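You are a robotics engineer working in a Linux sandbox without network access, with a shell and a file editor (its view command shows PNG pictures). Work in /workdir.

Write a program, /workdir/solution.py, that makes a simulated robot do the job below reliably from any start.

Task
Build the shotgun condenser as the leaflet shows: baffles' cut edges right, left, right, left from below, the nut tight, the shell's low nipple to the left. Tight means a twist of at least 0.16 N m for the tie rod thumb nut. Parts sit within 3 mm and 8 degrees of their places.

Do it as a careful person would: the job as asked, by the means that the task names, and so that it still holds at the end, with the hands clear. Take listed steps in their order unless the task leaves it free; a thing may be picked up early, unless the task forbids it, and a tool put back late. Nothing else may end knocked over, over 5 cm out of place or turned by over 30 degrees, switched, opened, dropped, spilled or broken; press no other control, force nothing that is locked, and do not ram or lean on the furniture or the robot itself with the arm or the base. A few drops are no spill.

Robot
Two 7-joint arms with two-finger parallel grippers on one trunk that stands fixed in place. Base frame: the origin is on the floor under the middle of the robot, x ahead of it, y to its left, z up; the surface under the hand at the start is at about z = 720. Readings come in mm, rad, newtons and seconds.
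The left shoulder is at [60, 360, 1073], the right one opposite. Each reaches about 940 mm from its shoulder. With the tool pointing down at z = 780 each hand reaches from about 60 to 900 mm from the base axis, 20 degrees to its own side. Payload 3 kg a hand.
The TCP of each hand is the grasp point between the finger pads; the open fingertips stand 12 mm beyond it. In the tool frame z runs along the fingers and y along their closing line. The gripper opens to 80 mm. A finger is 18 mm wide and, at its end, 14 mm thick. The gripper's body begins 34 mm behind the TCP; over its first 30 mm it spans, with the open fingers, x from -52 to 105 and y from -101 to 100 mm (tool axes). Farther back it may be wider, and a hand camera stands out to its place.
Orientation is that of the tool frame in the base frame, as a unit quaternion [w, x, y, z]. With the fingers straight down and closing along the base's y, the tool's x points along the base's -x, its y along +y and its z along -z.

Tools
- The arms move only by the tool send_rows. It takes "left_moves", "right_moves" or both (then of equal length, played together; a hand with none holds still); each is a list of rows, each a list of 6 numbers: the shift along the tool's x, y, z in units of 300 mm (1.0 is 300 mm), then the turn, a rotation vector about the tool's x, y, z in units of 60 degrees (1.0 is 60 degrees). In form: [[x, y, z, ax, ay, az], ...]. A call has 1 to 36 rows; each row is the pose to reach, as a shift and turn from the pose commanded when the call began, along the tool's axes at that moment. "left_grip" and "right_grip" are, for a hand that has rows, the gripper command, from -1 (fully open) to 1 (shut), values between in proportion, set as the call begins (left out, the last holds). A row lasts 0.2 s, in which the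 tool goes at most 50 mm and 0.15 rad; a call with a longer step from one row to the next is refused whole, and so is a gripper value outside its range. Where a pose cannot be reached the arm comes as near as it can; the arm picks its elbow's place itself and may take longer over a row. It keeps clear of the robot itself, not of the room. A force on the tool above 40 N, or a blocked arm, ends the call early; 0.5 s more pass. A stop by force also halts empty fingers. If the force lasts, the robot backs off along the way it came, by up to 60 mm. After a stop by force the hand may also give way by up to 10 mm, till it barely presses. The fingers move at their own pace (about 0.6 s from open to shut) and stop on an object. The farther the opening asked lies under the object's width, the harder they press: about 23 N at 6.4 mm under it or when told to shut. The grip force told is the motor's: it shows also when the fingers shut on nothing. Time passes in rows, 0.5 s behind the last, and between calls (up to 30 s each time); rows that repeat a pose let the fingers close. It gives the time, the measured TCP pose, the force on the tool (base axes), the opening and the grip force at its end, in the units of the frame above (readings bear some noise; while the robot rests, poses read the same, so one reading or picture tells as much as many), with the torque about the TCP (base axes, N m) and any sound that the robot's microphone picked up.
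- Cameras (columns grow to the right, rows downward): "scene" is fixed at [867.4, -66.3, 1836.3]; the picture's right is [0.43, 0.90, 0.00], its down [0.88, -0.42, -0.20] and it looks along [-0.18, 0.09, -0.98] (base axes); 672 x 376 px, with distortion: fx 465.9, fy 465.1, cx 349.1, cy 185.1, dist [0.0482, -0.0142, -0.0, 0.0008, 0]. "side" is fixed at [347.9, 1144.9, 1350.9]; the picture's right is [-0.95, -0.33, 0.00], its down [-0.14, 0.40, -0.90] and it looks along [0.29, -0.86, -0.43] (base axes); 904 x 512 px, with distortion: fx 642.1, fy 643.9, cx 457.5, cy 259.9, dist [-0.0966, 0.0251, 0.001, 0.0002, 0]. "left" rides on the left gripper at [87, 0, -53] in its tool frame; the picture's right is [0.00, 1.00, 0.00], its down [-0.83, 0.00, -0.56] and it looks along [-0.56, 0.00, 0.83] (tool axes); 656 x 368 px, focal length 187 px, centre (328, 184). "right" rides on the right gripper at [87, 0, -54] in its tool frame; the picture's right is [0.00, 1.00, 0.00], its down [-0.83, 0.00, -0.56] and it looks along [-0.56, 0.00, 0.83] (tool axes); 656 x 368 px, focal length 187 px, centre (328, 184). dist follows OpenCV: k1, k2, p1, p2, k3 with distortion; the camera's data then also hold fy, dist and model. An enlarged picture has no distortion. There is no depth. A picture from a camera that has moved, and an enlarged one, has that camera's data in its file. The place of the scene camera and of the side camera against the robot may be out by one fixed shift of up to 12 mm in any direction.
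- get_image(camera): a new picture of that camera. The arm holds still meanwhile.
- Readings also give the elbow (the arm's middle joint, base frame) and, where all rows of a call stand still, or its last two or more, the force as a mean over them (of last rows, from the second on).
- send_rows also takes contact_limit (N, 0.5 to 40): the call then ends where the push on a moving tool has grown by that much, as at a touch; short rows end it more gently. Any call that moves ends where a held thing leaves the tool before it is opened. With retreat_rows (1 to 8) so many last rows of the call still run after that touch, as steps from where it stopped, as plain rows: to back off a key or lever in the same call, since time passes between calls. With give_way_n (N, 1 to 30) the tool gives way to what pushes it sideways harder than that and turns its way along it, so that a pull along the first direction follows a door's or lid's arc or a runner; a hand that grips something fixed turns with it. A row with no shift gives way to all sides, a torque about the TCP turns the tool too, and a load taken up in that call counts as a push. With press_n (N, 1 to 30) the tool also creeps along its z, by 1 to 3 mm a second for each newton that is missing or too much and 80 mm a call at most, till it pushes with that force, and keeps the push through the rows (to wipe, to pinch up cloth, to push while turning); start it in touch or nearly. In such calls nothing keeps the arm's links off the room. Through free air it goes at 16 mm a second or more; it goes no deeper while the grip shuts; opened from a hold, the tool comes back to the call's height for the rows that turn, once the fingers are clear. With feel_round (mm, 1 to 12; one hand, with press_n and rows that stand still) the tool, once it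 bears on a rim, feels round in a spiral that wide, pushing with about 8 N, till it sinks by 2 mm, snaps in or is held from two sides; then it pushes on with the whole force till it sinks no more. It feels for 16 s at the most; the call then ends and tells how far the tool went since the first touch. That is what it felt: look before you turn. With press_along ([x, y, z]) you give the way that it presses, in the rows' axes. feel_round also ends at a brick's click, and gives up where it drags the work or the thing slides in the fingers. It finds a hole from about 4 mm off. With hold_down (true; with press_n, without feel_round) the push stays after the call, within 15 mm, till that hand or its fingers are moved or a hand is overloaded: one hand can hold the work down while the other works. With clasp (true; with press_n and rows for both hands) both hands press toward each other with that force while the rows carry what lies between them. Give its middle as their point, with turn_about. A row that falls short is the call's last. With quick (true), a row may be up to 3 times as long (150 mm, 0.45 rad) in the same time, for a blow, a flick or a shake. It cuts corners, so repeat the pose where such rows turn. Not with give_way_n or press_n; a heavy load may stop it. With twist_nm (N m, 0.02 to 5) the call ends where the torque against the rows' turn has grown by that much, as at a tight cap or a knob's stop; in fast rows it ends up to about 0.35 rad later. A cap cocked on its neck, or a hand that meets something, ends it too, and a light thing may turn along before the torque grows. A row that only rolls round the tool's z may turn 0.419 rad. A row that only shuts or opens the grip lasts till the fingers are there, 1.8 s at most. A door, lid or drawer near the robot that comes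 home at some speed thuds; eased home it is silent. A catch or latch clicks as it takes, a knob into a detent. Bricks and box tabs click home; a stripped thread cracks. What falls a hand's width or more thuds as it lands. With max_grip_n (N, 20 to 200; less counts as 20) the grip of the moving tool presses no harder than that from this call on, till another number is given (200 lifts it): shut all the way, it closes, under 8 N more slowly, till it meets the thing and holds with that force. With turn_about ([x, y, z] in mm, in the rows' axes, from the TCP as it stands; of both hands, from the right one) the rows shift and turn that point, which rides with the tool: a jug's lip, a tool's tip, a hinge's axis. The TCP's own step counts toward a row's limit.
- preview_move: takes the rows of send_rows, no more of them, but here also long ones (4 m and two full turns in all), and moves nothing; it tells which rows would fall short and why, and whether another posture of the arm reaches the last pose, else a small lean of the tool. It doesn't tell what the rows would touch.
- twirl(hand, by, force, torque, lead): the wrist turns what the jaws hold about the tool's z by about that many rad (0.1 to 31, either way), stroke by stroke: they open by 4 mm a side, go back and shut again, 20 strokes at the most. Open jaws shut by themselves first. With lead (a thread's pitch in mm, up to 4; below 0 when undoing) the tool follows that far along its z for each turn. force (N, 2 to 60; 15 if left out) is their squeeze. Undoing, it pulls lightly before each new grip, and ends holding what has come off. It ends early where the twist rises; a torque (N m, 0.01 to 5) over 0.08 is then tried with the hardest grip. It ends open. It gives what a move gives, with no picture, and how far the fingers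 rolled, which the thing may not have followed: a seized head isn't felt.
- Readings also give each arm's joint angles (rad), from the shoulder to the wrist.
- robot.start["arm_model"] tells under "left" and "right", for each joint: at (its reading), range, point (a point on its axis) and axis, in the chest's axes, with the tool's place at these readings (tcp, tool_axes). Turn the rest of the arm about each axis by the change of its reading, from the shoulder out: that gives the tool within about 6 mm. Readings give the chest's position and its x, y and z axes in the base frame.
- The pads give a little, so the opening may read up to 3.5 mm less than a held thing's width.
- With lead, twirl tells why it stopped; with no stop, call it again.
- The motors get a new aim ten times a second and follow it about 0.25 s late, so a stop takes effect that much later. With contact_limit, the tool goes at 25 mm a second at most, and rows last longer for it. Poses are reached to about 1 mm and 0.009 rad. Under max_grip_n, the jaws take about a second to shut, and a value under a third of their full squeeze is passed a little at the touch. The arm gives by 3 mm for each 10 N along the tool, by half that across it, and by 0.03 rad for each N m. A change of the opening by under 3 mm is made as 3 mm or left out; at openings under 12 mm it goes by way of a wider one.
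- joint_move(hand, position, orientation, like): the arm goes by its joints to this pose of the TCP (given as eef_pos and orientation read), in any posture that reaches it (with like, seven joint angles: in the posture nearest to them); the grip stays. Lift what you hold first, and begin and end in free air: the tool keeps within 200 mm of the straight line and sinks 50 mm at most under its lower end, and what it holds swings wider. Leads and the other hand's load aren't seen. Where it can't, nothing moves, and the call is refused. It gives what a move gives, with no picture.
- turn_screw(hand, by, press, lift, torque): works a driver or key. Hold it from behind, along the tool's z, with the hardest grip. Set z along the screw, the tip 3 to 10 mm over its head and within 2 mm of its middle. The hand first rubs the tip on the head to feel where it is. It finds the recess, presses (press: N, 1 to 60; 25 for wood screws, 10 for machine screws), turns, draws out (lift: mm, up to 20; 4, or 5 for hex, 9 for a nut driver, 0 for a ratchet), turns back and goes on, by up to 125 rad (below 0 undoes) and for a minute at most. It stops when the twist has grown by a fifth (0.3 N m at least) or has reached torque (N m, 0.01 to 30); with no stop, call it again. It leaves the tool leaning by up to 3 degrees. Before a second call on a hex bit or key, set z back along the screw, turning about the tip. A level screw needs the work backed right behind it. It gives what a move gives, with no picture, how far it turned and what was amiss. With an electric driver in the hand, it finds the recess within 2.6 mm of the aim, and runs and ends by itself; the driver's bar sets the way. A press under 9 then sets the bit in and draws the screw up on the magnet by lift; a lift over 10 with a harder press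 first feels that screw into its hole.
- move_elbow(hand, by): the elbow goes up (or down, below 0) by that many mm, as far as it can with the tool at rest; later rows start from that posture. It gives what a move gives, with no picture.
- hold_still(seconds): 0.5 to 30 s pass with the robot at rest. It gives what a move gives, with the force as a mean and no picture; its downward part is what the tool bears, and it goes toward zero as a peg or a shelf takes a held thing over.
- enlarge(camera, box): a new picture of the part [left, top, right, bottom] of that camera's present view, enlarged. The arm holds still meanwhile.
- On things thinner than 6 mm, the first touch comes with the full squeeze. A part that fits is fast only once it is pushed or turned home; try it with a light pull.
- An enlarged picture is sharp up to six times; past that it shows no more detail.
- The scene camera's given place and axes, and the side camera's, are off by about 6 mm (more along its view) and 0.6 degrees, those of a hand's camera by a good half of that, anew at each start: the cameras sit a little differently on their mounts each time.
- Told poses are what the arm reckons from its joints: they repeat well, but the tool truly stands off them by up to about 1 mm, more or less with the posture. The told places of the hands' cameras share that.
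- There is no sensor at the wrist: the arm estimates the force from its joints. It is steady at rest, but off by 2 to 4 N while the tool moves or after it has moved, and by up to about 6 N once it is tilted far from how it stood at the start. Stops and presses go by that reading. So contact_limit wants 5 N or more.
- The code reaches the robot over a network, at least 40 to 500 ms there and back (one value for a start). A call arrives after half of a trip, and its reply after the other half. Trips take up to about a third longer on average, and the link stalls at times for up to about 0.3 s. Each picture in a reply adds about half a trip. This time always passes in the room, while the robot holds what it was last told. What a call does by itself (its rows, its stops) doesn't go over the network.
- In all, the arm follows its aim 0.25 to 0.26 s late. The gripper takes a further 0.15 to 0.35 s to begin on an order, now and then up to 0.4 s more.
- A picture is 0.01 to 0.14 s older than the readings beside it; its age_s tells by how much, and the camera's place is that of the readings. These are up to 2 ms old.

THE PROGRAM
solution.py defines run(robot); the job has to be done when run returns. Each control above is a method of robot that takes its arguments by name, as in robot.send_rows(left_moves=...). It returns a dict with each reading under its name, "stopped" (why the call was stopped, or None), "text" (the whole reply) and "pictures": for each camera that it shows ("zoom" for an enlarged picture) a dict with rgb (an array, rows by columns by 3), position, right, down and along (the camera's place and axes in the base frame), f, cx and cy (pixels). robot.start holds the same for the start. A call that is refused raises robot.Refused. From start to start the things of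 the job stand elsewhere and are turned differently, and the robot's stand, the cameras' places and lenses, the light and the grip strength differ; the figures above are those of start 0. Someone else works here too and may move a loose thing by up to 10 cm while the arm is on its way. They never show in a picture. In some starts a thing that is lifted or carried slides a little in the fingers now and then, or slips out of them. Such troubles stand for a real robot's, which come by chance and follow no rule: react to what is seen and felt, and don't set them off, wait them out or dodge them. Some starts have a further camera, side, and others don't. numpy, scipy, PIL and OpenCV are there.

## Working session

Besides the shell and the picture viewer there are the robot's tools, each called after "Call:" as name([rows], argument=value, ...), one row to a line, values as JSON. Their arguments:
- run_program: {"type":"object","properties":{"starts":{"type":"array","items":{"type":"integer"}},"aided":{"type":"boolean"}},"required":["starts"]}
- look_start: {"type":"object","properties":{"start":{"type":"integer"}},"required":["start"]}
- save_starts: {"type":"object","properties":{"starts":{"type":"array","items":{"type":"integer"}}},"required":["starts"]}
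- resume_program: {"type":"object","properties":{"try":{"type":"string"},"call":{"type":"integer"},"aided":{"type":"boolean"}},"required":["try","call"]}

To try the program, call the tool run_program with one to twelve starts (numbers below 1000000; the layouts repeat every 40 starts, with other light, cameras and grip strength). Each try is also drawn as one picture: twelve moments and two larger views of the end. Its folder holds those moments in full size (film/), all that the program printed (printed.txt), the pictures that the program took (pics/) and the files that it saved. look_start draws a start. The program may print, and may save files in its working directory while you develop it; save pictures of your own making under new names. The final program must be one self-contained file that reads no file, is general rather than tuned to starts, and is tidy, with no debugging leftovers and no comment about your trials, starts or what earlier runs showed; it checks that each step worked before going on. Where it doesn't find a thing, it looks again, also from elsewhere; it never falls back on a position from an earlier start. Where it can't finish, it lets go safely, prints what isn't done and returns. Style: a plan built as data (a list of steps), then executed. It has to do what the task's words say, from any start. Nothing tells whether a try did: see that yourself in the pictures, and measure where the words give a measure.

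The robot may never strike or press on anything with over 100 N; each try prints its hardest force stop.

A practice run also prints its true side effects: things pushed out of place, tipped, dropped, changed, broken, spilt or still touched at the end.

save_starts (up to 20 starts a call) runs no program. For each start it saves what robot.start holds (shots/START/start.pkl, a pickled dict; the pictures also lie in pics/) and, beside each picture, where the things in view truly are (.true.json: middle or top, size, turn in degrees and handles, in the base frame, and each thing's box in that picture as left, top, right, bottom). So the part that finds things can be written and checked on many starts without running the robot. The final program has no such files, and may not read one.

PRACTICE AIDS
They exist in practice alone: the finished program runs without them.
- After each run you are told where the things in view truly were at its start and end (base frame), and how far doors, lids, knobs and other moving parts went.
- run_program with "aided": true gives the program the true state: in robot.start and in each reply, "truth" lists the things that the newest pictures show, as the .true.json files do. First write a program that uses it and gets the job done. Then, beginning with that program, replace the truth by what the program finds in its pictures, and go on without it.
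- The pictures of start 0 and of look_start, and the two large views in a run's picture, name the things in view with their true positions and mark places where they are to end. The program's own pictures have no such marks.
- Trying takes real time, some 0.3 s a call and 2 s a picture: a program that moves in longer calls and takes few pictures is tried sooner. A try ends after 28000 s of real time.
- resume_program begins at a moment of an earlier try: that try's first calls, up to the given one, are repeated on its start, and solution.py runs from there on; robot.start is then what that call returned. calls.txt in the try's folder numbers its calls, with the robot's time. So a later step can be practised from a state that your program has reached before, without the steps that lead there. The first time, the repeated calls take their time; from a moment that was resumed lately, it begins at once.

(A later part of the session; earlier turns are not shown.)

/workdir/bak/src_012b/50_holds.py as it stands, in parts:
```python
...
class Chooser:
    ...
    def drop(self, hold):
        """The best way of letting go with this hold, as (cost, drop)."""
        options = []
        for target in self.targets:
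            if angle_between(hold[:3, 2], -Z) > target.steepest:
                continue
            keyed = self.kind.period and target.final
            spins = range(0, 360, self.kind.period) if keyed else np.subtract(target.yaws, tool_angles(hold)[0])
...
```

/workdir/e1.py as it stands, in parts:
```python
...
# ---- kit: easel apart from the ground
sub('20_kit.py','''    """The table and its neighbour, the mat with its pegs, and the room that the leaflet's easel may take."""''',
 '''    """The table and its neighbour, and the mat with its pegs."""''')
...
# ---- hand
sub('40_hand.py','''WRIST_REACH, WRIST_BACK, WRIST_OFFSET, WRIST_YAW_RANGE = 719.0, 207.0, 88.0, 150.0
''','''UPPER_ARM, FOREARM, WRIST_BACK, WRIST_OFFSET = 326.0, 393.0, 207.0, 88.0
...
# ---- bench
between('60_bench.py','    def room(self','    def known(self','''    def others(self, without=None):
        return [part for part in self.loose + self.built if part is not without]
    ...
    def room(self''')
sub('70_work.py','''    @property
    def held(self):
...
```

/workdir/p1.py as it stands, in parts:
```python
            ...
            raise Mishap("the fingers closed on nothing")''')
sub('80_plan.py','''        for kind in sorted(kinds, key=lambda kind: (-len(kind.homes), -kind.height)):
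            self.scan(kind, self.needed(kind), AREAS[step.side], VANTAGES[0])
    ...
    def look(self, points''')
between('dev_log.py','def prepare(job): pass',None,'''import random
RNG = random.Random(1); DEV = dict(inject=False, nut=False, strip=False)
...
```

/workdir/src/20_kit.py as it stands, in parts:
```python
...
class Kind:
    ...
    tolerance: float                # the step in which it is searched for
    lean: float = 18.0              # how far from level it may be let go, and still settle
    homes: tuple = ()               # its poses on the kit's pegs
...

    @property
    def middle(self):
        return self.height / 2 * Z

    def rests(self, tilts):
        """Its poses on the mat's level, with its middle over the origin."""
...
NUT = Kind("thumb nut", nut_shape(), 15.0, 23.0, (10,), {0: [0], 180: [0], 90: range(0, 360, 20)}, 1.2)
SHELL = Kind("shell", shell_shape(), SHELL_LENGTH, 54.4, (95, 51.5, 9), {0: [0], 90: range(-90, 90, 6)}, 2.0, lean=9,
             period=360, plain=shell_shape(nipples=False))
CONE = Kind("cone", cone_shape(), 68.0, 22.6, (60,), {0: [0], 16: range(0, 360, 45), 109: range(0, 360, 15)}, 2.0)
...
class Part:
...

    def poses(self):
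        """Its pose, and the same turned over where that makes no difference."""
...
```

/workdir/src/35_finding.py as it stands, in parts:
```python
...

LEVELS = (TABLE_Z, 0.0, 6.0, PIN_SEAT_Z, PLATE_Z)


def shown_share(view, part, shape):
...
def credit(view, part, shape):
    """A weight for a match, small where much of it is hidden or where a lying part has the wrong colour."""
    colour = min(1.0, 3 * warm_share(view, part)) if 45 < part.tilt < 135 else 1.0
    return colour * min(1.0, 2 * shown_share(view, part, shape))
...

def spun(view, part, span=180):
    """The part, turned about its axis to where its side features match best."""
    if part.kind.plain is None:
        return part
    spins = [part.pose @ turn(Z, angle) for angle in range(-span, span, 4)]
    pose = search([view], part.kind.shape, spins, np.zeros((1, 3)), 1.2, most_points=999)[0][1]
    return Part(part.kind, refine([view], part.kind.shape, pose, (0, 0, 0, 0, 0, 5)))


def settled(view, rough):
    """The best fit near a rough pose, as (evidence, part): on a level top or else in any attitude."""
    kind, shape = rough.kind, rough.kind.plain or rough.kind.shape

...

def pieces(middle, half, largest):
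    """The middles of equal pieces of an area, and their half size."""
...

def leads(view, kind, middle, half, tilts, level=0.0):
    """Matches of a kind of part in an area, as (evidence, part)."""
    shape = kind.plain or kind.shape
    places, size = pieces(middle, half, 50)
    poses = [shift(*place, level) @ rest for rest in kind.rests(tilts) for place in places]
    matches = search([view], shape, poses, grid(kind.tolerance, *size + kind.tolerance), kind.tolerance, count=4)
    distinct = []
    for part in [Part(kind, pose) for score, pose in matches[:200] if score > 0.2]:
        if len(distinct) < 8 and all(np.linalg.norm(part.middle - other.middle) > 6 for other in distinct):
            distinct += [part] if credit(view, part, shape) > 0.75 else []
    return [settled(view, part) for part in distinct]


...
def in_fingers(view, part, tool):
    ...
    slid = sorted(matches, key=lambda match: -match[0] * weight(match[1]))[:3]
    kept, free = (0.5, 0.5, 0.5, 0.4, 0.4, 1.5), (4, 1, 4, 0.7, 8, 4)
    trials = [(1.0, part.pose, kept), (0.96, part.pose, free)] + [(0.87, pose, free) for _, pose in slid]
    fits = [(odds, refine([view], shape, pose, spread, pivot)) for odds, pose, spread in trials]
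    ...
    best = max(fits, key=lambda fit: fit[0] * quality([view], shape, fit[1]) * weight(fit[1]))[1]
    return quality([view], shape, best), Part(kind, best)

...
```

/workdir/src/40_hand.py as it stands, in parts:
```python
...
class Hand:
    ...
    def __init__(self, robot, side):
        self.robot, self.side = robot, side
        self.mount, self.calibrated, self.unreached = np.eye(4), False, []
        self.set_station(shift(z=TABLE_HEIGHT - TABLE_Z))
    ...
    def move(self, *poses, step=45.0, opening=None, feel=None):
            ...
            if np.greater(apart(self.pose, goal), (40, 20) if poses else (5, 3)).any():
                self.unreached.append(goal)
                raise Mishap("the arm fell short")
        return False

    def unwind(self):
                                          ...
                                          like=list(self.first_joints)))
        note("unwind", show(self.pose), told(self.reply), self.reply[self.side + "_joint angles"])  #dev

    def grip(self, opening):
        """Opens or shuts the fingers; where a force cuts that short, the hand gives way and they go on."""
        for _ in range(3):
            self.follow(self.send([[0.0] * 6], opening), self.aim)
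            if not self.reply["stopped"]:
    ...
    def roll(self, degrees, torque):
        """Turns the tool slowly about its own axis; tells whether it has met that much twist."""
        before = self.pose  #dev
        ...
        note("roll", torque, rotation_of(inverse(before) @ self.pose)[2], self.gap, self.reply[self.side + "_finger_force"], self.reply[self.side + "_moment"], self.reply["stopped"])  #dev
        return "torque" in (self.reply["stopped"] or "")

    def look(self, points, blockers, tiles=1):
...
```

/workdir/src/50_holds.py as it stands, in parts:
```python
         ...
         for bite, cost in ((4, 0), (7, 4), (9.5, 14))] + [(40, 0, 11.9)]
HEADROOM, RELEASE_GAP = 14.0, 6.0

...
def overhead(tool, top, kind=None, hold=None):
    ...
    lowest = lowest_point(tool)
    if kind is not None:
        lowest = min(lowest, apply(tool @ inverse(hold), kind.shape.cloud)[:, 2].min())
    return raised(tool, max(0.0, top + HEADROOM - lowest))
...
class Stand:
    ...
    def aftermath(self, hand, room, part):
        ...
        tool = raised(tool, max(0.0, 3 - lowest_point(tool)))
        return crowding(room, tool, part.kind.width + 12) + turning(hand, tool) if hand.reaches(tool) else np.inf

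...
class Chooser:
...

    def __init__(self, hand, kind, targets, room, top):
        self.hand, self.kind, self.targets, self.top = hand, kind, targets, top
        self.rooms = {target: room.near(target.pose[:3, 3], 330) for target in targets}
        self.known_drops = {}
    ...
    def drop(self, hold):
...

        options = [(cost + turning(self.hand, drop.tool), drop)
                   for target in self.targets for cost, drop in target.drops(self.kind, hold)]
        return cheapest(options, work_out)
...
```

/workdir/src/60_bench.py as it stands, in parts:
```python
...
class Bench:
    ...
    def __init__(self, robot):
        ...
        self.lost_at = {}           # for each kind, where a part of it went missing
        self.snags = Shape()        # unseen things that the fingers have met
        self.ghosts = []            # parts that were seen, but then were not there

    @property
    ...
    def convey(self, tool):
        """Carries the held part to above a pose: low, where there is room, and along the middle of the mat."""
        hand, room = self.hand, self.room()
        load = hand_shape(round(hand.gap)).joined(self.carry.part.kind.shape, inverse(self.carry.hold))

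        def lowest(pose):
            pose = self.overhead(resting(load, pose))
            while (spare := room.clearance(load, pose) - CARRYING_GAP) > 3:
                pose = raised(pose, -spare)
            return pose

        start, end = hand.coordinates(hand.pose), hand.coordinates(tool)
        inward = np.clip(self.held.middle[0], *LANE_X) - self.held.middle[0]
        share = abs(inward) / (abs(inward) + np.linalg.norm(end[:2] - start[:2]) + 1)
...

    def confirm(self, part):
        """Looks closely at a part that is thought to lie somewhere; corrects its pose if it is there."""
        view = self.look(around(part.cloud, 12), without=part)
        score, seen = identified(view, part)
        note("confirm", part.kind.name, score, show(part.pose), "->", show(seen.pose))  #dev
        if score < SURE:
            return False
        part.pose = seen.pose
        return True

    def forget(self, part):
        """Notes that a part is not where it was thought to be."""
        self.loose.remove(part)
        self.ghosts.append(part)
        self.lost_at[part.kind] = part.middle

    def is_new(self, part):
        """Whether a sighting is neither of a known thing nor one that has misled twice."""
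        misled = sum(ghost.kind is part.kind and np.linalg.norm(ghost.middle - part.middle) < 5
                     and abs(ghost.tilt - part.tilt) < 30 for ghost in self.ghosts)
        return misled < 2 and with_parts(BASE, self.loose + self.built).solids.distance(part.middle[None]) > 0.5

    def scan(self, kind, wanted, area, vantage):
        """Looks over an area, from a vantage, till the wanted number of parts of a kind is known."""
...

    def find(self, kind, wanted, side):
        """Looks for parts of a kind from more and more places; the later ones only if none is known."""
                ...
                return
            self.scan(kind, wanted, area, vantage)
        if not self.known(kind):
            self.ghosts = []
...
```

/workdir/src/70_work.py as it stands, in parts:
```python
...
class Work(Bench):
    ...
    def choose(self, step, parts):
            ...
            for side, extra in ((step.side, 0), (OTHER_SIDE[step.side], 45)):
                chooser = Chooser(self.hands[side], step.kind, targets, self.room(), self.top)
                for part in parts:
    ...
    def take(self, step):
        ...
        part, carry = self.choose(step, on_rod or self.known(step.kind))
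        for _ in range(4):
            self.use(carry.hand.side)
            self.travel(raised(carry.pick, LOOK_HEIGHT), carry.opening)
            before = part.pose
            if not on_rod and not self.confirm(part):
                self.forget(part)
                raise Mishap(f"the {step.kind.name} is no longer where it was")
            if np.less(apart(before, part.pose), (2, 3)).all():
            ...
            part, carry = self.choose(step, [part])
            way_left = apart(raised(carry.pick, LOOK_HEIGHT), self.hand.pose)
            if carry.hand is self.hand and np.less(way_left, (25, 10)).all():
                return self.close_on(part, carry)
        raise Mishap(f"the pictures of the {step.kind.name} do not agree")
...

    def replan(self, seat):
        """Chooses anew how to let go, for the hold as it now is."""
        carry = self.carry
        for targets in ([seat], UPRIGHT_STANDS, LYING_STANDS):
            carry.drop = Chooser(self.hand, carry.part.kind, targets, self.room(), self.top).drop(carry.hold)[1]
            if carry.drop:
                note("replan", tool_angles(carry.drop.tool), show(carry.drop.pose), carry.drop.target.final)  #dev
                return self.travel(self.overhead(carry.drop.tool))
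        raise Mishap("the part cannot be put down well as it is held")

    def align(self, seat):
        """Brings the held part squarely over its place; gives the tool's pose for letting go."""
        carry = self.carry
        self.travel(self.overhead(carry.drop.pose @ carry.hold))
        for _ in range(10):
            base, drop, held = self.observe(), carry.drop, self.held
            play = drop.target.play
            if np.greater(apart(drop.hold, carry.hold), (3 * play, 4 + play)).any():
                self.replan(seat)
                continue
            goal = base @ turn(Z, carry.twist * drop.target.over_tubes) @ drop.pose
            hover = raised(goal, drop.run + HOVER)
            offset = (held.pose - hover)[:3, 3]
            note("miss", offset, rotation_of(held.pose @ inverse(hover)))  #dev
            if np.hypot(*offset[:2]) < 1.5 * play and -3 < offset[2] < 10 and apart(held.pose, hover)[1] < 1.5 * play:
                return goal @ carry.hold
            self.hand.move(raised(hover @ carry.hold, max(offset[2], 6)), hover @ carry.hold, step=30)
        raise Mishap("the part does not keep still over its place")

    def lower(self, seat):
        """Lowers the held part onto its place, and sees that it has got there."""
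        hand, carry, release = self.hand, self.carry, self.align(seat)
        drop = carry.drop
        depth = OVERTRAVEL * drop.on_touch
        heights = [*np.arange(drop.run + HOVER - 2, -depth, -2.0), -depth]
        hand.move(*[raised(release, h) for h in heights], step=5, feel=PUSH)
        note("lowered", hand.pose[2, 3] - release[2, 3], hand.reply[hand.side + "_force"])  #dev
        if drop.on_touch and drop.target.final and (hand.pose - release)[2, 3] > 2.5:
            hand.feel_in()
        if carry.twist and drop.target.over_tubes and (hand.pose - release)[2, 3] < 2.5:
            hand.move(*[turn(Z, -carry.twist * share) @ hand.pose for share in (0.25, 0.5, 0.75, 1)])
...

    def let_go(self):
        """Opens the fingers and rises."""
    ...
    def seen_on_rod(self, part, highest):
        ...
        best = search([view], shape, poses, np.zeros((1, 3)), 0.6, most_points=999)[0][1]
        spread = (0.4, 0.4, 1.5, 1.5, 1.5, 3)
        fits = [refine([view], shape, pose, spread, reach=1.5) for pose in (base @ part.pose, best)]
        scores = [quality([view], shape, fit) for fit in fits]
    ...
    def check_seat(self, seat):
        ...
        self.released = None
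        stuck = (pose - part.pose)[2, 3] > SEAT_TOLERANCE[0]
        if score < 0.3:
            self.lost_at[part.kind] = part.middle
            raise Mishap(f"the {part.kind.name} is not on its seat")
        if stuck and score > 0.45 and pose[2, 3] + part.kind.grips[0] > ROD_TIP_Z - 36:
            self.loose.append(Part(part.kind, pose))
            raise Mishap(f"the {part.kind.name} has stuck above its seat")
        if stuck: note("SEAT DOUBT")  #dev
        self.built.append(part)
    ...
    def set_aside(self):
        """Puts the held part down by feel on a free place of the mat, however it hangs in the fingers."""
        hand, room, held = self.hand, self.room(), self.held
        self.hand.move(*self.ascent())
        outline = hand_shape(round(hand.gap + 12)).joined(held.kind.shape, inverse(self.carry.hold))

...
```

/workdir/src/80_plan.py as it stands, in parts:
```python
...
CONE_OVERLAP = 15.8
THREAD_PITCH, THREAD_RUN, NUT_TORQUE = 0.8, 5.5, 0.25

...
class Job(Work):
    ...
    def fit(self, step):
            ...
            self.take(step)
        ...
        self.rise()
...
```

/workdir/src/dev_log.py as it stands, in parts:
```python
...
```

```bash
cd /workdir && cat > e2.py <<'EOF'
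from ed import *
sub('20_kit.py','''    lean: float = 18.0 ''','''    sure: float = 0.62              # the evidence that shows it to be there
    lean: float = 18.0 ''')
sub('20_kit.py','''range(-90, 90, 6)}, 2.0, lean=9,
             period=360,''','''range(-90, 90, 6)}, 2.0,
             sure=0.5, lean=9, period=360,''')
sub('20_kit.py','''    def poses(self):''','''    @property
    def lies(self):
        return 45 < self.tilt < 135

    def poses(self):''')
sub('35_finding.py','if 45 < part.tilt < 135 else','if part.lies else')
between('35_finding.py','def spun(','def settled(','''def spun(view, part, span=180):
    """The part, turned about its axis if its side features then match better."""
    shape = part.kind.shape
    if part.kind.plain is None:
        return part
    spins = [part.pose @ turn(Z, angle) for angle in range(-span, span + 1, 2)]
    rough = sorted(spins, key=lambda pose: -view.agreement(shape, pose, np.zeros((1, 3)), 0.8, 999)[0])
    fits = [refine([view], shape, pose, (0, 0, 0, 0, 0, 5), reach=1.5) for pose in (part.pose, *rough[:4])]
    return Part(part.kind, max(fits, key=lambda pose: quality([view], shape, pose)))


''')
sub('35_finding.py','''    places, size = pieces(middle, half, 50)
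    poses = [shift(*place, level) @ rest for rest in kind.rests(tilts) for place in places]
    matches = search([view], shape, poses, grid(kind.tolerance, *size + kind.tolerance), kind.tolerance, count=4)
    distinct = []
    for part in [Part(kind, pose) for score, pose in matches[:200] if score > 0.2]:''','''    places, size = pieces(middle, half, 50)
    matches = []
    for place in places:
        offsets = grid(kind.tolerance, *size + kind.tolerance)
        offsets[:, 2] = ground_level(offsets[:, :2] + place) if level is None else level
        poses = [shift(*place) @ rest for rest in kind.rests(tilts)]
        matches += search([view], shape, poses, offsets, kind.tolerance, count=4)
    distinct = []
    for part in [Part(kind, pose) for score, pose in sorted(matches, key=lambda m: -m[0])[:200] if score > 0.2]:''')
sub('35_finding.py','def leads(view, kind, middle, half, tilts, level=0.0):','def leads(view, kind, middle, half, tilts, level=None):')
sub('35_finding.py','def pieces(','''def ground_level(places):
    """The height of the mat, or beside it of the table."""
    low, high = np.transpose([MAT_X, MAT_Y])
    return np.where(((places > low) & (places < high)).all(1), 0.0, TABLE_Z)


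def pieces(''')
sub('35_finding.py','''    kept, free = (0.5, 0.5, 0.5, 0.4, 0.4, 1.5), (4, 1, 4, 0.7, 8, 4)
    trials = [(1.0, part.pose, kept), (0.96, part.pose, free)] + [(0.87, pose, free) for _, pose in slid]''','''    trials = [(1.0, part.pose, FIRM_HOLD), (0.96, part.pose, LOOSE_HOLD)]
    trials += [(0.87, pose, LOOSE_HOLD) for _, pose in slid]''')
sub('35_finding.py','''    return quality([view], shape, best), Part(kind, best)''','''    return quality([view], shape, best), spun(view, Part(kind, best), 16)''')
sub('35_finding.py','''PIN_SEAT_Z, PLATE_Z)
''','''PIN_SEAT_Z, PLATE_Z)
FIRM_HOLD, LOOSE_HOLD = (0.5, 0.5, 0.5, 0.4, 0.4, 1.5), (4, 1, 4, 0.7, 8, 4)
''')

# ---- hand
sub('40_hand.py','self.mount, self.calibrated, self.unreached = np.eye(4), False, []','self.mount, self.calibrated = np.eye(4), False\n        self.unreached, self.shortfalls = [], 0')
sub('40_hand.py','''                self.unreached.append(goal)
''','''                self.unreached.append(goal)
                self.shortfalls += 1
''')
sub('40_hand.py','''        note("unwind"''','''        self.shortfalls = 0
        note("unwind"''')

# ---- holds: a push for parts that cannot be held
open('src/50_holds.py','a').write('''
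    def shove(self, part, room):
        """The shortest push by shut fingers to where a part can be held, as (cost, (first pose, way))."""
        cloud, fist = part.cloud, hand_shape(0)

        def at_foot(place, yaw, pitch=0):
            tool = shift(*place) @ tool_turn(yaw, pitch)
            return raised(tool, cloud[:, 2].min() + 2 - lowest_point(tool))

        @functools.lru_cache(maxsize=None)
        def stroke(heading):
            for length in range(20, 500, 20):
                way = apply(turn(Z, heading), length * X)
                if room.solids.distance(cloud + way + 2 * Z) < -2:
                    return None
                if crowding(room, at_foot(part.middle + way, heading), part.kind.width + 20) < np.inf:
                    return way

        def work_out(option):
            heading, yaw, pitch, aside = option
            way = stroke(heading)
            if way is None:
                return np.inf, None
            behind = ((cloud - part.middle) @ unit(way)).min() - 14 - SHOVE_GAP
            first = at_foot(part.middle + apply(turn(Z, heading), (behind, aside, 0)), heading + yaw, pitch)
            poses = [shift(*share * way) @ first for share in np.linspace(0, 1, 9)]
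            if all(self.reaches(pose, None) and room.clearance(fist, pose) > 0.8 for pose in poses):
                return np.linalg.norm(way) / 5 + turning(self.hand, first), (first, way)
            return np.inf, None

        headings = bearing(part.pose[:2, 2]) + np.array([0, 180]) if part.lies else range(0, 360, 30)
        options = itertools.product(headings, (90, -90), (0, 20, -20, 35, -35), (0, 3, -3, 6, -6, 9, -9))
        return cheapest([(abs(o[2]) / 4 + 3 * abs(o[3]), o) for o in options], work_out)
''')
sub('50_holds.py','HEADROOM, RELEASE_GAP = 14.0, 6.0','HEADROOM, RELEASE_GAP, SHOVE_GAP = 14.0, 6.0, 8.0')
sub('50_holds.py','    if kind is not None:\n','    if hold is not None:\n')
sub('50_holds.py','''        return crowding(room, tool, part.kind.width + 12) + turning(hand, tool) if hand.reaches(tool) else np.inf''',
'''        if not hand.reaches(tool):
            return np.inf
        rolls_to_edge = abs(part.pose[1, 2])
        return crowding(room, tool, part.kind.width + 12) + turning(hand, tool) + 15 * rolls_to_edge''')

# ---- bench
sub('60_bench.py','''        def lowest(pose):
            pose = self.overhead(resting(load, pose))
            while (spare := room.clearance(load, pose) - CARRYING_GAP) > 3:
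                pose = raised(pose, -spare)
            return pose
''','''        askew = np.hypot(*(held.middle - hand.pose[:3, 3])[:2]) > 15
        dangle = np.linalg.norm(held.cloud - hand.pose[:3, 3], axis=1).max() if askew else 0.0
        dangling = Shape.circle(held.kind.width / 2, -dangle, 8)[0]

        def lowest(pose):
            pose = self.overhead(resting(load, pose))
            while True:
                spare = min(room.clearance(load, pose), room.solids.distance(dangling + pose[:3, 3])) - CARRYING_GAP
                if spare < 3:
                    return pose
                pose = raised(pose, -spare)
''')
sub('60_bench.py','''        hand, room = self.hand, self.room()
        load = hand_shape(round(hand.gap)).joined(self.carry.part.kind.shape, inverse(self.carry.hold))

''','''        hand, room, held = self.hand, self.room(), self.held
        load = hand_shape(round(hand.gap)).joined(held.kind.shape, inverse(self.carry.hold))
''')
sub('60_bench.py','np.clip(self.held.middle[0], *LANE_X) - self.held.middle[0]','np.clip(held.middle[0], *LANE_X) - held.middle[0]')
between('60_bench.py','    def confirm(self','    def forget(self','''    def confirm(self, part):
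        """Looks closely at a part that is thought to lie somewhere; if it is there, gives the evidence."""
        view = self.look(around(part.cloud, 12), without=part)
        score, seen = identified(view, part)
        note("confirm", part.kind.name, score, show(part.pose), "->", show(seen.pose))  #dev
        if score < part.kind.sure:
            return None
        part.pose = seen.pose
        return score

    def examine(self, part):
        """Goes close to a part to confirm it, from a second side if need be."""
        for swing in (40, -40):
            above = self.overhead(shift(*part.middle) @ tool_turn(self.hand.heading(part.middle) + swing))
            self.travel(self.hand.within_reach(above), FULL_OPENING)
            if self.confirm(part):
                return True
        return False

''')
between('60_bench.py','    def scan(self','    def find(self','''    def sightings(self, kind, middle, half):
        """Parts of a kind that seem to lie in an area, the upright ones first, as (evidence, part)."""
        cells, size = pieces(middle, half, np.multiply(kind.tolerance, (75, 125)))
        views = [self.look(corners(cell, size + 5 + kind.height / 3)) for cell in cells]
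        for tilts in (list(kind.attitudes)[:1], list(kind.attitudes)[1:]):
            found = []
            for view, cell in zip(views, cells):
                view.blockers += with_parts(Shape(), self.known(kind)).solids
                found += [match for match in leads(view, kind, cell, size, tilts) if match[0] > 0.38]
            found.sort(key=lambda match: -match[0])
            note("leads", kind.name, tilts, [(round(a, 2), p.middle.round().astype(int).tolist()) for a, p in found[:8]])  #dev
            for _, part in found[:8]:
                if self.is_new(part) and (score := self.confirm(part)) and self.is_new(part):
                    yield score, part

    def scan(self, kind, wanted, area, vantage, beyond_doubt=0.75):
        """Looks over an area, from a vantage, till the wanted number of parts of a kind is known."""
        middle, half = np.array(area, float)
        if self.hand is None or abs(middle[1]) > 150:
            self.use("left" if middle[1] > 0 else "right")
        lookout = shift(middle[0] - half[0] + 150, middle[1]) @ shift(*vantage) @ DOWN
        self.travel(self.hand.within_reach(lookout), FULL_OPENING)
        for home in kind.homes:
            part = Part(kind, home)
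            if (abs(part.middle[:2] - middle) < half).all() and self.is_new(part) and self.confirm(part):
                self.loose.append(part)
        doubtful, sightings = [], self.sightings(kind, middle, half)
        while len(self.known(kind)) < wanted and (sighting := next(sightings, None)):
            if sighting[0] > beyond_doubt:
                self.loose.append(sighting[1])
            else:
                doubtful.append(sighting)
        for _, part in sorted(doubtful, key=lambda sighting: -sighting[0])[:4]:
            if len(self.known(kind)) < wanted and self.is_new(part):
                (self.loose if self.examine(part) and self.is_new(part) else self.ghosts).append(part)

''')
sub('60_bench.py','''            self.scan(kind, wanted, area, vantage)
        if not''','''            self.scan(kind, wanted, area, vantage, beyond_doubt=1.0)
        if not''')

# ---- work
sub('70_work.py','''        self.snags = Shape()
        raise Mishap(f"no hold on a {step.kind.name} is to be had")
''','''        return parts[0], None

    def dislodge(self, part):
        """Looks again at a part that offers no hold; if it lies as it was thought to, pushes it into the open."""
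        self.use("left" if part.middle[1] > 0 else "right")
        hand, before, snags, self.snags = self.hand, part.middle, self.snags, Shape()
        if not self.examine(part):
            self.forget(part)
            raise Mishap(f"the {part.kind.name} is no longer where it was")
        if snags.solids.members or np.linalg.norm(part.middle - before) > 4:
            return
        push = Chooser(hand, part.kind, [], Shape(), self.top).shove(part, self.room(part))[1]
        if push is None:
            raise Mishap(f"no hold on the {part.kind.name} is to be had")
        first, way = push
        note("SHOVE", show(part.pose), tool_angles(first), first[:3, 3], way)  #dev
        self.travel(raised(first, LOOK_HEIGHT), 0)
        if hand.move(raised(first, 8), first, feel=TOUCH):
            raise Mishap("the fingers met something on their way down")
        self.loose.remove(part)
        hand.move(shift(*way + SHOVE_GAP * unit(way)) @ first, feel=PUSH)
        self.lost_at[part.kind] = part.middle + (hand.pose - first)[:3, 3]
        hand.move(shift(*-5 * unit(way)) @ hand.pose)
        self.rise()
''')
sub('70_work.py','''        for _ in range(4):
            self.use(carry.hand.side)''','''        for _ in range(4):
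            if carry is None:
                return self.dislodge(part)
            self.use(carry.hand.side)''')
sub('70_work.py','''            way_left = apart(raised(carry.pick, LOOK_HEIGHT), self.hand.pose)
            if carry.hand is self.hand and np.less(way_left, (25, 10)).all():
''','''            if carry and carry.hand is self.hand and self.is_close(raised(carry.pick, LOOK_HEIGHT)):
''')
sub('70_work.py','''            if not on_rod and not self.confirm(part):
                self.forget(part)
                raise''','''            if not on_rod and not self.confirm(part):
                self.forget(part)
                raise''')
between('70_work.py','    def replan(self','    def let_go(self','''    def replan(self, seat):
        """Chooses anew how to let go, if the part has moved in the fingers or the arm has fallen short."""
        carry, play = self.carry, self.carry.drop.target.play
        if np.less(apart(carry.drop.hold, carry.hold), (3 * play, 4 + play)).all() and self.hand.reaches(carry.drop.tool):
            return False
        for targets in ([seat], UPRIGHT_STANDS, LYING_STANDS):
            carry.drop = Chooser(self.hand, carry.part.kind, targets, self.room(), self.top).drop(carry.hold)[1]
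            if carry.drop:
                note("replan", tool_angles(carry.drop.tool), show(carry.drop.pose), carry.drop.target.final)  #dev
                return True
        raise Mishap("the part cannot be put down well as it is held")

    def align(self, seat):
        """Brings the held part squarely over its place; gives the tool's pose for letting go."""
        carry = self.carry
        self.replan(seat)
        self.convey(carry.drop.pose @ carry.hold)
        for _ in range(10):
            base = self.observe()
            if self.replan(seat):
                self.convey(carry.drop.tool)
                continue
            drop, held, play = carry.drop, self.held, carry.drop.target.play
            goal = base @ turn(Z, carry.twist * drop.target.over_tubes) @ drop.pose
            hover = raised(goal, drop.run + HOVER)
            offset = (held.pose - hover)[:3, 3]
            note("miss", offset, rotation_of(held.pose @ inverse(hover)))  #dev
            if np.hypot(*offset[:2]) < 1.5 * play and -3 < offset[2] < 10 and apart(held.pose, hover)[1] < 1.5 * play:
                return goal @ carry.hold
            self.hand.move(raised(hover @ carry.hold, max(offset[2], 6)), hover @ carry.hold, step=30)
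        raise Mishap("the part does not keep still over its place")

    def still_held(self):
        """Whether a picture bears out that the part has not moved in the fingers."""
        held = self.held
        view, shape = self.look(around(held.cloud, 5), tiles=2), held.kind.plain or held.kind.shape
        score = quality([view], shape, refine([view], shape, held.pose, FIRM_HOLD, self.hand.pose))
        note("still held", score)  #dev
        return score > 0.33

    def lower(self, seat):
        """Lowers the held part onto its place, and sees that it has got there."""
        hand, carry, release = self.hand, self.carry, self.align(seat)
        drop, target = carry.drop, carry.drop.target
        depth = OVERTRAVEL * drop.on_touch
        heights = [*np.arange(drop.run + HOVER - 2, -depth, -2.0), -depth]
        hand.move(*[raised(release, h) for h in heights], step=5, feel=PUSH)
        note("lowered", hand.pose[2, 3] - release[2, 3], hand.reply[hand.side + "_force"])  #dev
        caught = (hand.pose - release)[2, 3] > 2.5
        if caught and target.final:
            hand.feel_in()
        if carry.twist and target.over_tubes and (hand.pose - release)[2, 3] < 2.5:
            hand.move(*[turn(Z, -carry.twist * share) @ hand.pose for share in (0.25, 0.5, 0.75, 1)])
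        if not caught and (target.over_tubes or self.still_held()):
            return
        pose = inverse(self.observe()) @ self.held.pose
        offset, lean = (pose - drop.pose)[:3, 3], angle_between(pose[:3, 2], drop.pose[:3, 2])
        note("before release", offset, rotation_of(pose @ inverse(drop.pose)))  #dev
        if np.hypot(*offset[:2]) > 2.5 * target.play or offset[2] > 3 * target.play or lean > 7:
            raise Mishap("the part has not gone on")

''')
sub('70_work.py','''        spread = (0.4, 0.4, 1.5, 1.5, 1.5, 3)
''','''        best, spread = spun(view, Part(part.kind, best), 20).pose, (0.4, 0.4, 1.5, 1.5, 1.5, 3)
''')
sub('70_work.py','''        stuck = (pose - part.pose)[2, 3] > SEAT_TOLERANCE[0]
''','''        amiss = np.greater([(pose - part.pose)[2, 3], apart(pose, part.pose)[1]], SEAT_TOLERANCE).any()
''')
sub('70_work.py','if stuck and score','if amiss and score')
sub('70_work.py','has stuck above its seat','does not sit right')
sub('70_work.py','if stuck: note','if amiss: note')
sub('70_work.py','''        self.hand.move(*self.ascent())
        outline''','''        outline''')
sub('70_work.py','''        hand.move(*self.ascent())
''','''        tangled = hand.shortfalls > 1
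        try:
            hand.move(*self.ascent(raised(self.overhead(hand.pose), 60 * tangled)))
        finally:
            if tangled:
                hand.unwind()
''')

# ---- plan
sub('80_plan.py','THREAD_PITCH, THREAD_RUN, NUT_TORQUE = 0.8, 5.5, 0.25','THREAD_PITCH, THREAD_RUN, NUT_TORQUE, MOST_NUT_TORQUE = 0.8, 5.5, 0.25, 0.6')
between('80_plan.py','''        for _ in range(3):
            bears''','        hand.grip(NUT.width + 12)\n        self.rise()','''        stops = 0
        for _ in range(5):
            stops += hand.twirl(NUT_TORQUE, THREAD_PITCH)
            hand.move(tool, opening=NUT.width + 12)
            if stops == 2:
                break
        hand.grip(0)
        hand.roll(90, MOST_NUT_TORQUE)
''')
sub('80_plan.py','> 1.2 or not tight:','> 1.2 or not stops:')
sub('40_hand.py','''; tells whether it has met that much twist."""''',''', till it meets that much twist at the most."""''')
sub('40_hand.py','''        return "torque" in (self.reply["stopped"] or "")
''','')
sub('80_plan.py','            inject(self, step)  #dev\n','            inject(self, step)  #dev\n')
EOF
python3 e2.py && cat > t16.py <<'EOF'
from dev import *
import dev
for s,truth in ((1,7),(23,3),(0,0),(4,0),(5,0),(10,0)):
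    r=Run(f'runs/013_start{s}')
    for k,l in enumerate(r.log):
        e=l['extra']
        if 'held' in e and e['held'][0]=='shell' and 'assembly' in e:
            v=r.view(k); p=Part(SHELL,e['held'][1]); t=time.time(); q=spun(v,p,16)
            print(s,k,'truth',truth,'z %.0f'%p.pose[2,3],'was',round(rotation_of(p.pose)[2],1),'now',round(rotation_of(q.pose)[2],1),'%.2f %.2f'%(quality([v],SHELL.shape,p.pose),quality([v],SHELL.shape,q.pose)),'%.2fs'%(time.time()-t))
EOF
python3 t16.py
```

```text
1 150 truth 7 z 168 was 0.2 now 7.4 0.55 0.74 0.89s
1 151 truth 7 z 149 was -0.3 now 6.1 0.54 0.73 0.59s
1 152 truth 7 z 35 was 0.4 now 7.4 0.52 0.75 0.58s
1 153 truth 7 z 35 was 0.7 now 7.2 0.48 0.69 0.60s
23 133 truth 3 z 165 was -0.2 now 2.4 0.57 0.72 0.97s
23 134 truth 3 z 150 was -0.2 now 2.3 0.59 0.71 0.92s
23 135 truth 3 z 36 was -0.2 now 2.4 0.47 0.71 0.65s
23 136 truth 3 z 36 was 2.4 now 2.4 0.72 0.72 0.61s
0 146 truth 0 z 166 was 0.5 now -0.2 0.75 0.77 0.66s
0 147 truth 0 z 150 was -0.6 now -0.8 0.71 0.78 0.67s
0 148 truth 0 z 36 was -0.1 now -0.2 0.73 0.75 0.63s
0 149 truth 0 z 35 was -0.5 now -0.5 0.84 0.84 0.67s
4 185 truth 0 z 168 was -0.6 now -1.4 0.73 0.74 0.66s
4 186 truth 0 z 150 was 0.3 now -0.6 0.73 0.75 0.76s
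4 187 truth 0 z 37 was 0.3 now -0.3 0.71 0.74 0.97s
4 188 truth 0 z 36 was -0.0 now -0.0 0.80 0.80 0.96s
5 143 truth 0 z 170 was 0.0 now 0.2 0.77 0.76 1.02s
5 144 truth 0 z 150 was -0.1 now -0.3 0.77 0.77 0.99s
5 145 truth 0 z 149 was -0.1 now -0.3 0.77 0.77 0.98s
5 146 truth 0 z 35 was 0.4 now -0.0 0.74 0.72 0.97s
5 147 truth 0 z 34 was 0.3 now 0.3 0.82 0.82 0.96s
10 170 truth 0 z 167 was 0.0 now -0.4 0.63 0.68 0.97s
10 171 truth 0 z 150 was 0.0 now -0.6 0.67 0.71 0.98s
10 172 truth 0 z 35 was -0.4 now -0.1 0.66 0.64 1.00s
10 173 truth 0 z 35 was -0.5 now -0.5 0.78 0.78 0.90s
```

```bash
cd /workdir && cat > e3.py <<'EOF'
from ed import *
between('dev_log.py','DROPPED = set()','','''DROPPED = set()
def inject(job, step):
    if not job.carry or not job.carry.drop: return
    if DEV["inject"] and step.name not in DROPPED and RNG.random() < (0.25 if step.kind in (SPACER, BAFFLE) else 0.45):
        DROPPED.add(step.name); job.hand.drop_row = RNG.randint(4, 20); return
    if not DEV["high"] or step.name in DROPPED or RNG.random() > (0.22 if step.kind in (TUBE, SPACER, BAFFLE) else 0.4): return
    DROPPED.add(step.name); hand = job.hand
    h, a, r = RNG.uniform(60, 180), RNG.uniform(0, 360), RNG.uniform(0, 30)
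    start = hand.pose; end = shift(*apply(turn(Z, a), (r, 0, h))) @ start
    hand.move(*[raised(start, k) for k in (2, 5, 10, 18, 30, 55)], hand.within_reach(end))
    note("INJECT", step.name, h, job.held.middle)
    hand.grip(min(80, hand.gap + 4))
    raise Mishap("injected drop")
_move = Hand.move
def _dropping(self, *poses, step=45.0, **k):
    row, self.drop_row = getattr(self, "drop_row", None), None
    if row is None: return _move(self, *poses, step=step, **k)
    steps = self.path([self.pose, *poses], step); row = min(row, len(steps) - 2)
    _move(self, *steps[:row - 2], step=step)
    _move(self, *steps[row - 2: row + 2], step=step, opening=self.gap + 5)
    note("INJECT row", row, "of", len(steps))
    raise Mishap("injected drop")
Hand.move = _dropping
_recover = Work.recover
def _noted(self):
    if self.carry: note("AT", self.held.middle.round(), "low", round(self.held.cloud[:, 2].min()))
    _recover(self)
Work.recover = _noted
''')
sub('dev_log.py','DEV = dict(inject=False, nut=False, strip=False)','DEV = dict(inject=False, high=False, unwind=False)')
sub('dev_log.py','''note("DEV", DEV)
''','''note("DEV", DEV)
    if DEV["unwind"]:
        hand = job.hands["left"]; hand.move(hand.pose @ turn(Z, -100) @ turn(Y, 30)); hand.unwind()
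''')
sub('dev_log.py','''            if "sound" in r.get("text", ""): note("SOUND", [l for l in r["text"].splitlines() if "sound" in l])
''','''            odd = [l for l in told(r) if re.sub(r"[-\\d.]+", "", l)[:40] not in SEEN or "thud" in l]
            SEEN.update(re.sub(r"[-\\d.]+", "", l)[:40] for l in odd)
            if odd: note("TOLD", n, [l[:150] for l in odd])
''')
sub('dev_log.py','import pickle, time\n','import pickle, time, re\nSEEN = set()\n')
EOF
python3 e3.py && cat > t17.py <<'EOF'
from t4 import *
import dev
dev.note=lambda *a:print('     ',*a)
def trial(B,name,part,others=()):
    J,s=job(B,name); J.loose=[part,*others]
    p,c=J.choose(s,[part])
    if c is None:
        t=time.time(); h=J.hands['left' if part.middle[1]>0 else 'right']
        cost,push=Chooser(h,part.kind,[],Shape(),J.top).shove(part,J.room(part))
        print(name,part.middle.round(),'no hold; shove',push and (tool_angles(push[0]).round(),push[0][:3,3].round(),push[1].round()),'%.1fs'%(time.time()-t)); return
    if not c.drop: print(name,part.middle.round(),'GRAB',tool_angles(c.pick).round(),c.pick[:3,3].round()); return
    J.hand=h=c.hand; h.aim=h.station@c.pick; h.gap=part.kind.width; J.loose.remove(part); J.carry=c
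    rec=[]; h.move=lambda *p,**k:rec.append(h.path([h.pose,*p],k['step']))
    t=time.time(); J.convey(c.drop.tool); S=rec[0]
    print(name,part.middle.round(),'rows',len(S),'%.1fs'%(time.time()-t),'reach',min(h.reach_left(q) for q in S).round())
    print('      ',' '.join('(%d %d %d)'%(*apply(q@inverse(c.hold),part.kind.middle)[:2],apply(q@inverse(c.hold),part.kind.shape.cloud)[:,2].min()) for q in S))
if __name__=='__main__':
    T=[Part(TUBE,h) for h in TUBE.homes]; Bf=[Part(BAFFLE,h) for h in BAFFLE.homes]
    trial((735,-95),'tube 1',T[3],T[:3]+Bf); trial((635,-45),'tube 1',T[0],T[1:]+Bf)
    trial((635,-45),'spacer 1',lying(SPACER,-130,300,0,0,0),Bf); trial((635,-45),'baffle 1',Bf[0],Bf[1:])
    sh=lying(SHELL,17,-285,0,0,0); trial((635,-45),'tube sheet',Part(SHEET,SHEET.homes[0]),[sh]); trial((735,-95),'shell',sh)
    trial((735,-95),'cone',lying(CONE,163,-308,0,-12,16)); trial((635,-45),'shell',lying(SHELL,238,-224,2)); trial((635,-45),'tube 2',lying(TUBE,40,200,20,0),Bf)
    for x,y,yaw in((190,300,84),(161.5,200,90),(137.6,250,90),(-177.5,200,90)): trial((635,-45),'tube 2',lying(TUBE,x,y,yaw),T[2:])
    trial((635,-45),'tube 2',lying(TUBE,0,96.5,0,0),Bf); trial((635,-45),'tube 2',lying(TUBE,66.5,20,90,0)); trial((635,-45),'spacer 2',lying(SPACER,200,300,85))
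EOF
python3 t17.py
```

```text
      convey [147, 148, 148, 148, 148, 148, 148, 148, 148, 148, 148, 148, 148, 148, 148, 148, 148, 148, 148, 148, 148, 148, 148, 148, 148, 148, 148, 160, 169, 266, 266, 266]
tube 1 [ 80. 360.  52.] rows 40 1.1s reach 5.0
       (80 360 2) (80 360 5) (80 360 10) (80 360 18) (80 360 30) (80 360 47) (69 360 48) (59 360 48) (49 360 48) (39 360 48) (38 347 48) (37 334 48) (36 321 48) (34 308 48) (33 295 48) (32 283 48) (31 270 48) (30 257 48) (29 244 48) (28 231 48) (24 219 48) (23 206 48) (22 194 48) (21 181 48) (20 168 48) (19 155 48) (18 142 48) (20 128 48) (19 115 48) (18 102 48) (17 89 48) (16 76 48) (15 63 59) (14 50 69) (12 47 93) (11 45 117) (9 42 141) (7 40 165) (6 27 165) (10 11 165)
      convey [147, 147, 147, 147, 147, 147, 147, 147, 147, 147, 147, 147, 159, 170, 266, 266, 266]
tube 1 [ 80. 180.  52.] rows 25 0.5s reach 87.0
       (80 180 2) (80 180 5) (80 180 10) (80 180 18) (80 180 30) (80 180 46) (66 180 46) (53 180 46) (40 180 46) (37 167 46) (35 154 46) (33 141 46) (31 128 46) (28 115 46) (26 102 46) (24 89 46) (22 76 46) (19 63 58) (17 50 69) (17 46 93) (16 43 117) (16 40 141) (15 37 165) (13 24 165) (11 11 165)
      convey [42, 45, 54, 54, 54, 54, 54, 54, 54, 136, 142, 142, 172, 182, 182, 182]
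spacer 1 [-130.  300.    8.] rows 23 0.3s reach 102.0
       (-130 300 2) (-130 300 5) (-130 300 10) (-130 300 18) (-130 300 25) (-100 300 28) (-70 300 37) (-40 300 37) (-36 275 37) (-33 250 37) (-30 225 37) (-26 200 37) (-23 175 37) (-22 166 65) (-21 158 92) (-20 150 119) (-16 125 125) (-13 100 125) (-11 87 140) (-10 75 155) (-6 50 165) (-3 25 165) (0 0 165)
      convey [113, 113, 113, 113, 113, 127, 136, 142, 144, 144, 160, 167, 170, 174, 177, 177, 177, 177, 177, 177, 177, 177, 177, 177, 177, 177, 177]
baffle 1 [  0. 135.  13.] rows 34 0.5s reach 100.0
       (0 135 14) (0 135 17) (0 135 22) (0 135 30) (0 135 42) (0 135 64) (0 135 86) (0 135 108) (0 129 108) (-1 124 108) (-2 119 108) (-2 113 108) (-3 108 122) (-3 103 131) (-4 98 137) (-4 93 139) (-4 88 139) (-5 83 155) (-5 78 162) (-5 73 165) (-5 68 169) (-5 63 172) (-5 58 172) (-4 53 172) (-4 48 172) (-4 43 172) (-3 38 172) (-3 33 172) (-2 27 172) (-2 22 172) (-1 16 172) (-1 11 172) (0 5 172) (0 0 172)
      convey [51, 69, 69, 69, 122, 132, 142, 142, 160, 171, 177, 177, 177, 177, 177]
tube sheet [ -60. -190.   15.] rows 21 0.5s reach 150.0
       (-60 -190 14) (-60 -190 17) (-60 -190 22) (-60 -190 30) (-60 -190 42) (-60 -190 43) (-50 -190 61) (-40 -190 61) (-36 -174 61) (-35 -166 87) (-33 -158 114) (-30 -142 124) (-26 -126 134) (-23 -110 134) (-20 -95 152) (-16 -79 163) (-13 -63 169) (-10 -47 169) (-6 -31 169) (-3 -15 169) (0 0 169)
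      convey [126, 126, 126, 126, 129, 152, 244, 272, 272, 272, 272]
shell [  17. -285.   52.] rows 20 0.5s reach 67.0
       (17 -285 2) (17 -285 5) (17 -285 10) (17 -285 18) (17 -285 27) (15 -256 27) (13 -228 27) (11 -199 27) (10 -171 30) (9 -156 41) (8 -142 53) (8 -135 76) (7 -128 99) (7 -121 122) (6 -114 145) (5 -99 159) (5 -85 173) (3 -57 173) (1 -28 173) (0 0 173)
      convey [85, 90, 90, 90, 90, 93, 93, 93, 98, 101, 102, 102, 103, 103, 103, 102, 101, 86]
cone [ 163. -308.   29.] rows 23 1.0s reach 18.0
       (163 -308 -9) (163 -308 -6) (163 -308 -1) (163 -308 6) (163 -308 15) (138 -308 21) (114 -308 21) (90 -308 22) (66 -308 22) (41 -308 24) (27 -282 24) (14 -257 25) (0 -231 31) (-13 -206 34) (-27 -180 35) (-41 -154 35) (-55 -129 37) (-69 -103 37) (-83 -77 38) (-97 -51 38) (-111 -25 37) (-118 -12 29) (-125 0 22)
      convey [40, 53, 54, 58, 58, 58, 58, 58, 58, 58, 58, 59, 59, 59]
shell [ 238. -224.   15.] rows 18 0.8s reach 6.0
       (238 -224 -9) (238 -224 -6) (238 -224 -1) (238 -224 6) (238 -224 10) (210 -224 22) (182 -224 23) (154 -225 28) (126 -225 28) (98 -226 28) (70 -226 28) (42 -227 28) (14 -227 28) (-13 -228 28) (-41 -228 28) (-69 -229 28) (-97 -229 28) (-125 -230 24)
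      convey [61, 61, 128, 141, 142, 142, 142, 69, 66, 53]
tube 2 [ 40. 200.   6.] rows 20 0.2s reach 143.0
       (40 200 2) (40 200 5) (40 200 10) (40 200 18) (40 200 30) (40 200 45) (21 177 45) (15 170 67) (9 162 90) (3 155 112) (-15 133 126) (-33 111 126) (-51 88 126) (-70 66 126) (-76 59 102) (-82 51 78) (-88 44 53) (-106 22 50) (-115 11 42) (-125 0 34)
tube 2 [190. 300.  -6.] no hold; shove None 0.0s
tube 2 [162. 200.  -6.] no hold; shove None 0.0s
tube 2 [138. 250.  -6.] no hold; shove None 0.0s
tube 2 [-178.  200.   -6.] no hold; shove (array([ -0., -20.,   0.]), array([-181.,  127.,    4.]), array([  0., 240.,   0.])) 0.5s
tube 2 [ 0. 96.  6.] no hold; shove None 0.4s
tube 2 [66. 20.  6.] no hold; shove None 0.3s
spacer 2 [200. 300.  -5.] GRAB [-0. 16. -0.] [200. 300.  12.]
```

```bash
cd /workdir && cat > e4.py <<'EOF'
from ed import *
sub('50_holds.py','part.kind.width + 20) < np.inf','part.kind.width + 10) < np.inf')
sub('50_holds.py','''        headings = bearing(part.pose[:2, 2]) + np.array([0, 180]) if part.lies else range(0, 360, 30)
        options = itertools.product(headings, (90, -90), (0, 20, -20, 35, -35), (0, 3, -3, 6, -6, 9, -9))
        return cheapest([(abs(o[2]) / 4 + 3 * abs(o[3]), o) for o in options], work_out)
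''','''        axis = bearing(part.pose[:2, 2])
        swings = (0, 7, -7, 180, 187, 173) if part.lies else range(0, 360, 30)
        options = itertools.product(swings, (90, -90), (0, 20, -20, 35, -35), (0, 3.5, -3.5, 6, -6, 8.5, -8.5))
        return cheapest([(30 * bool(swing % 180) + abs(pitch) / 4 + 3 * abs(aside), (axis + swing, yaw, pitch, aside))
                         for swing, yaw, pitch, aside in options], work_out)
''')
sub('50_holds.py','''    def __init__(self, hand, kind, targets, room, top):
        self.hand, self.kind, self.targets, self.top = hand, kind, targets, top
''','''    def __init__(self, hand, part, targets, room, top):
        self.hand, self.kind, self.origin, self.targets, self.top = hand, part.kind, part.middle, targets, top
''')
sub('50_holds.py','''        options = [(cost + turning(self.hand, drop.tool), drop)
                   for target in self.targets for cost, drop in target.drops(self.kind, hold)]''','''        options = []
        for target in self.targets:
            detour = 0.0 if target.final else np.linalg.norm(target.pose[:3, 3] - self.origin) / 20
            options += [(cost + detour + turning(self.hand, drop.tool), drop)
                        for cost, drop in target.drops(self.kind, hold)]''')
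sub('70_work.py','Chooser(self.hands[side], step.kind,','Chooser(self.hands[side], parts[0],')
sub('70_work.py','Chooser(self.hand, carry.part.kind,','Chooser(self.hand, self.held,')
between('70_work.py','        push = Chooser(hand','        note("SHOVE"','''        pushes = [Chooser(hand, part, [], Shape(), self.top).shove(part, self.room(part)) for hand in self.hands.values()]
        push = min(pushes, key=lambda option: option[0])[1]
        if push is None:
            raise Mishap(f"no hold on the {part.kind.name} is to be had")
        hand, first, way = push
        self.use(hand.side)
''')
sub('70_work.py','hand, before, snags, self.snags = self.hand, part.middle, self.snags, Shape()','before, snags, self.snags = part.middle, self.snags, Shape()')
sub('50_holds.py','turning(self.hand, first), (first, way)','turning(self.hand, first), (self.hand, first, way)')
sub('50_holds.py','as (cost, (first pose, way))','as (cost, (hand, pose, way))')
EOF
python3 e4.py && sed -i 's/Chooser(h,part.kind,/Chooser(h,part,/; s/push\[0\]/push[1]/g; s/push\[1\].round()),/push[2].round()),/' t17.py && grep -n "shove'" t17.py && python3 t17.py | grep -v -e convey -e '^      '
```

```text
10:        print(name,part.middle.round(),'no hold; shove',push and (tool_angles(push[1]).round(),push[1][:3,3].round(),push[2].round()),'%.1fs'%(time.time()-t)); return
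tube 1 [ 80. 360.  52.] rows 40 1.0s reach 5.0
tube 1 [ 80. 180.  52.] rows 25 0.4s reach 87.0
spacer 1 [-130.  300.    8.] rows 23 0.3s reach 102.0
baffle 1 [  0. 135.  13.] rows 34 0.5s reach 100.0
tube sheet [ -60. -190.   15.] rows 21 0.5s reach 150.0
shell [  17. -285.   52.] rows 20 0.6s reach 67.0
cone [ 163. -308.   29.] rows 16 0.7s reach 18.0
shell [ 238. -224.   15.] rows 18 0.5s reach 6.0
tube 2 [ 40. 200.   6.] rows 20 0.2s reach 143.0
tube 2 [190. 300.  -6.] no hold; shove None 0.2s
tube 2 [162. 200.  -6.] no hold; shove None 0.2s
tube 2 [138. 250.  -6.] no hold; shove None 0.4s
tube 2 [-178.  200.   -6.] no hold; shove (array([-0., -0.,  0.]), array([-181.,  127.,    2.]), array([  0., 240.,   0.])) 1.4s
tube 2 [ 0. 96.  6.] no hold; shove (array([-90.,  -0.,   0.]), array([-73., 100.,  14.]), array([80.,  0.,  0.])) 0.5s
tube 2 [66. 20.  6.] no hold; shove None 0.6s
spacer 2 [200. 300.  -5.] GRAB [-0. 16. -0.] [200. 300.  12.]
```

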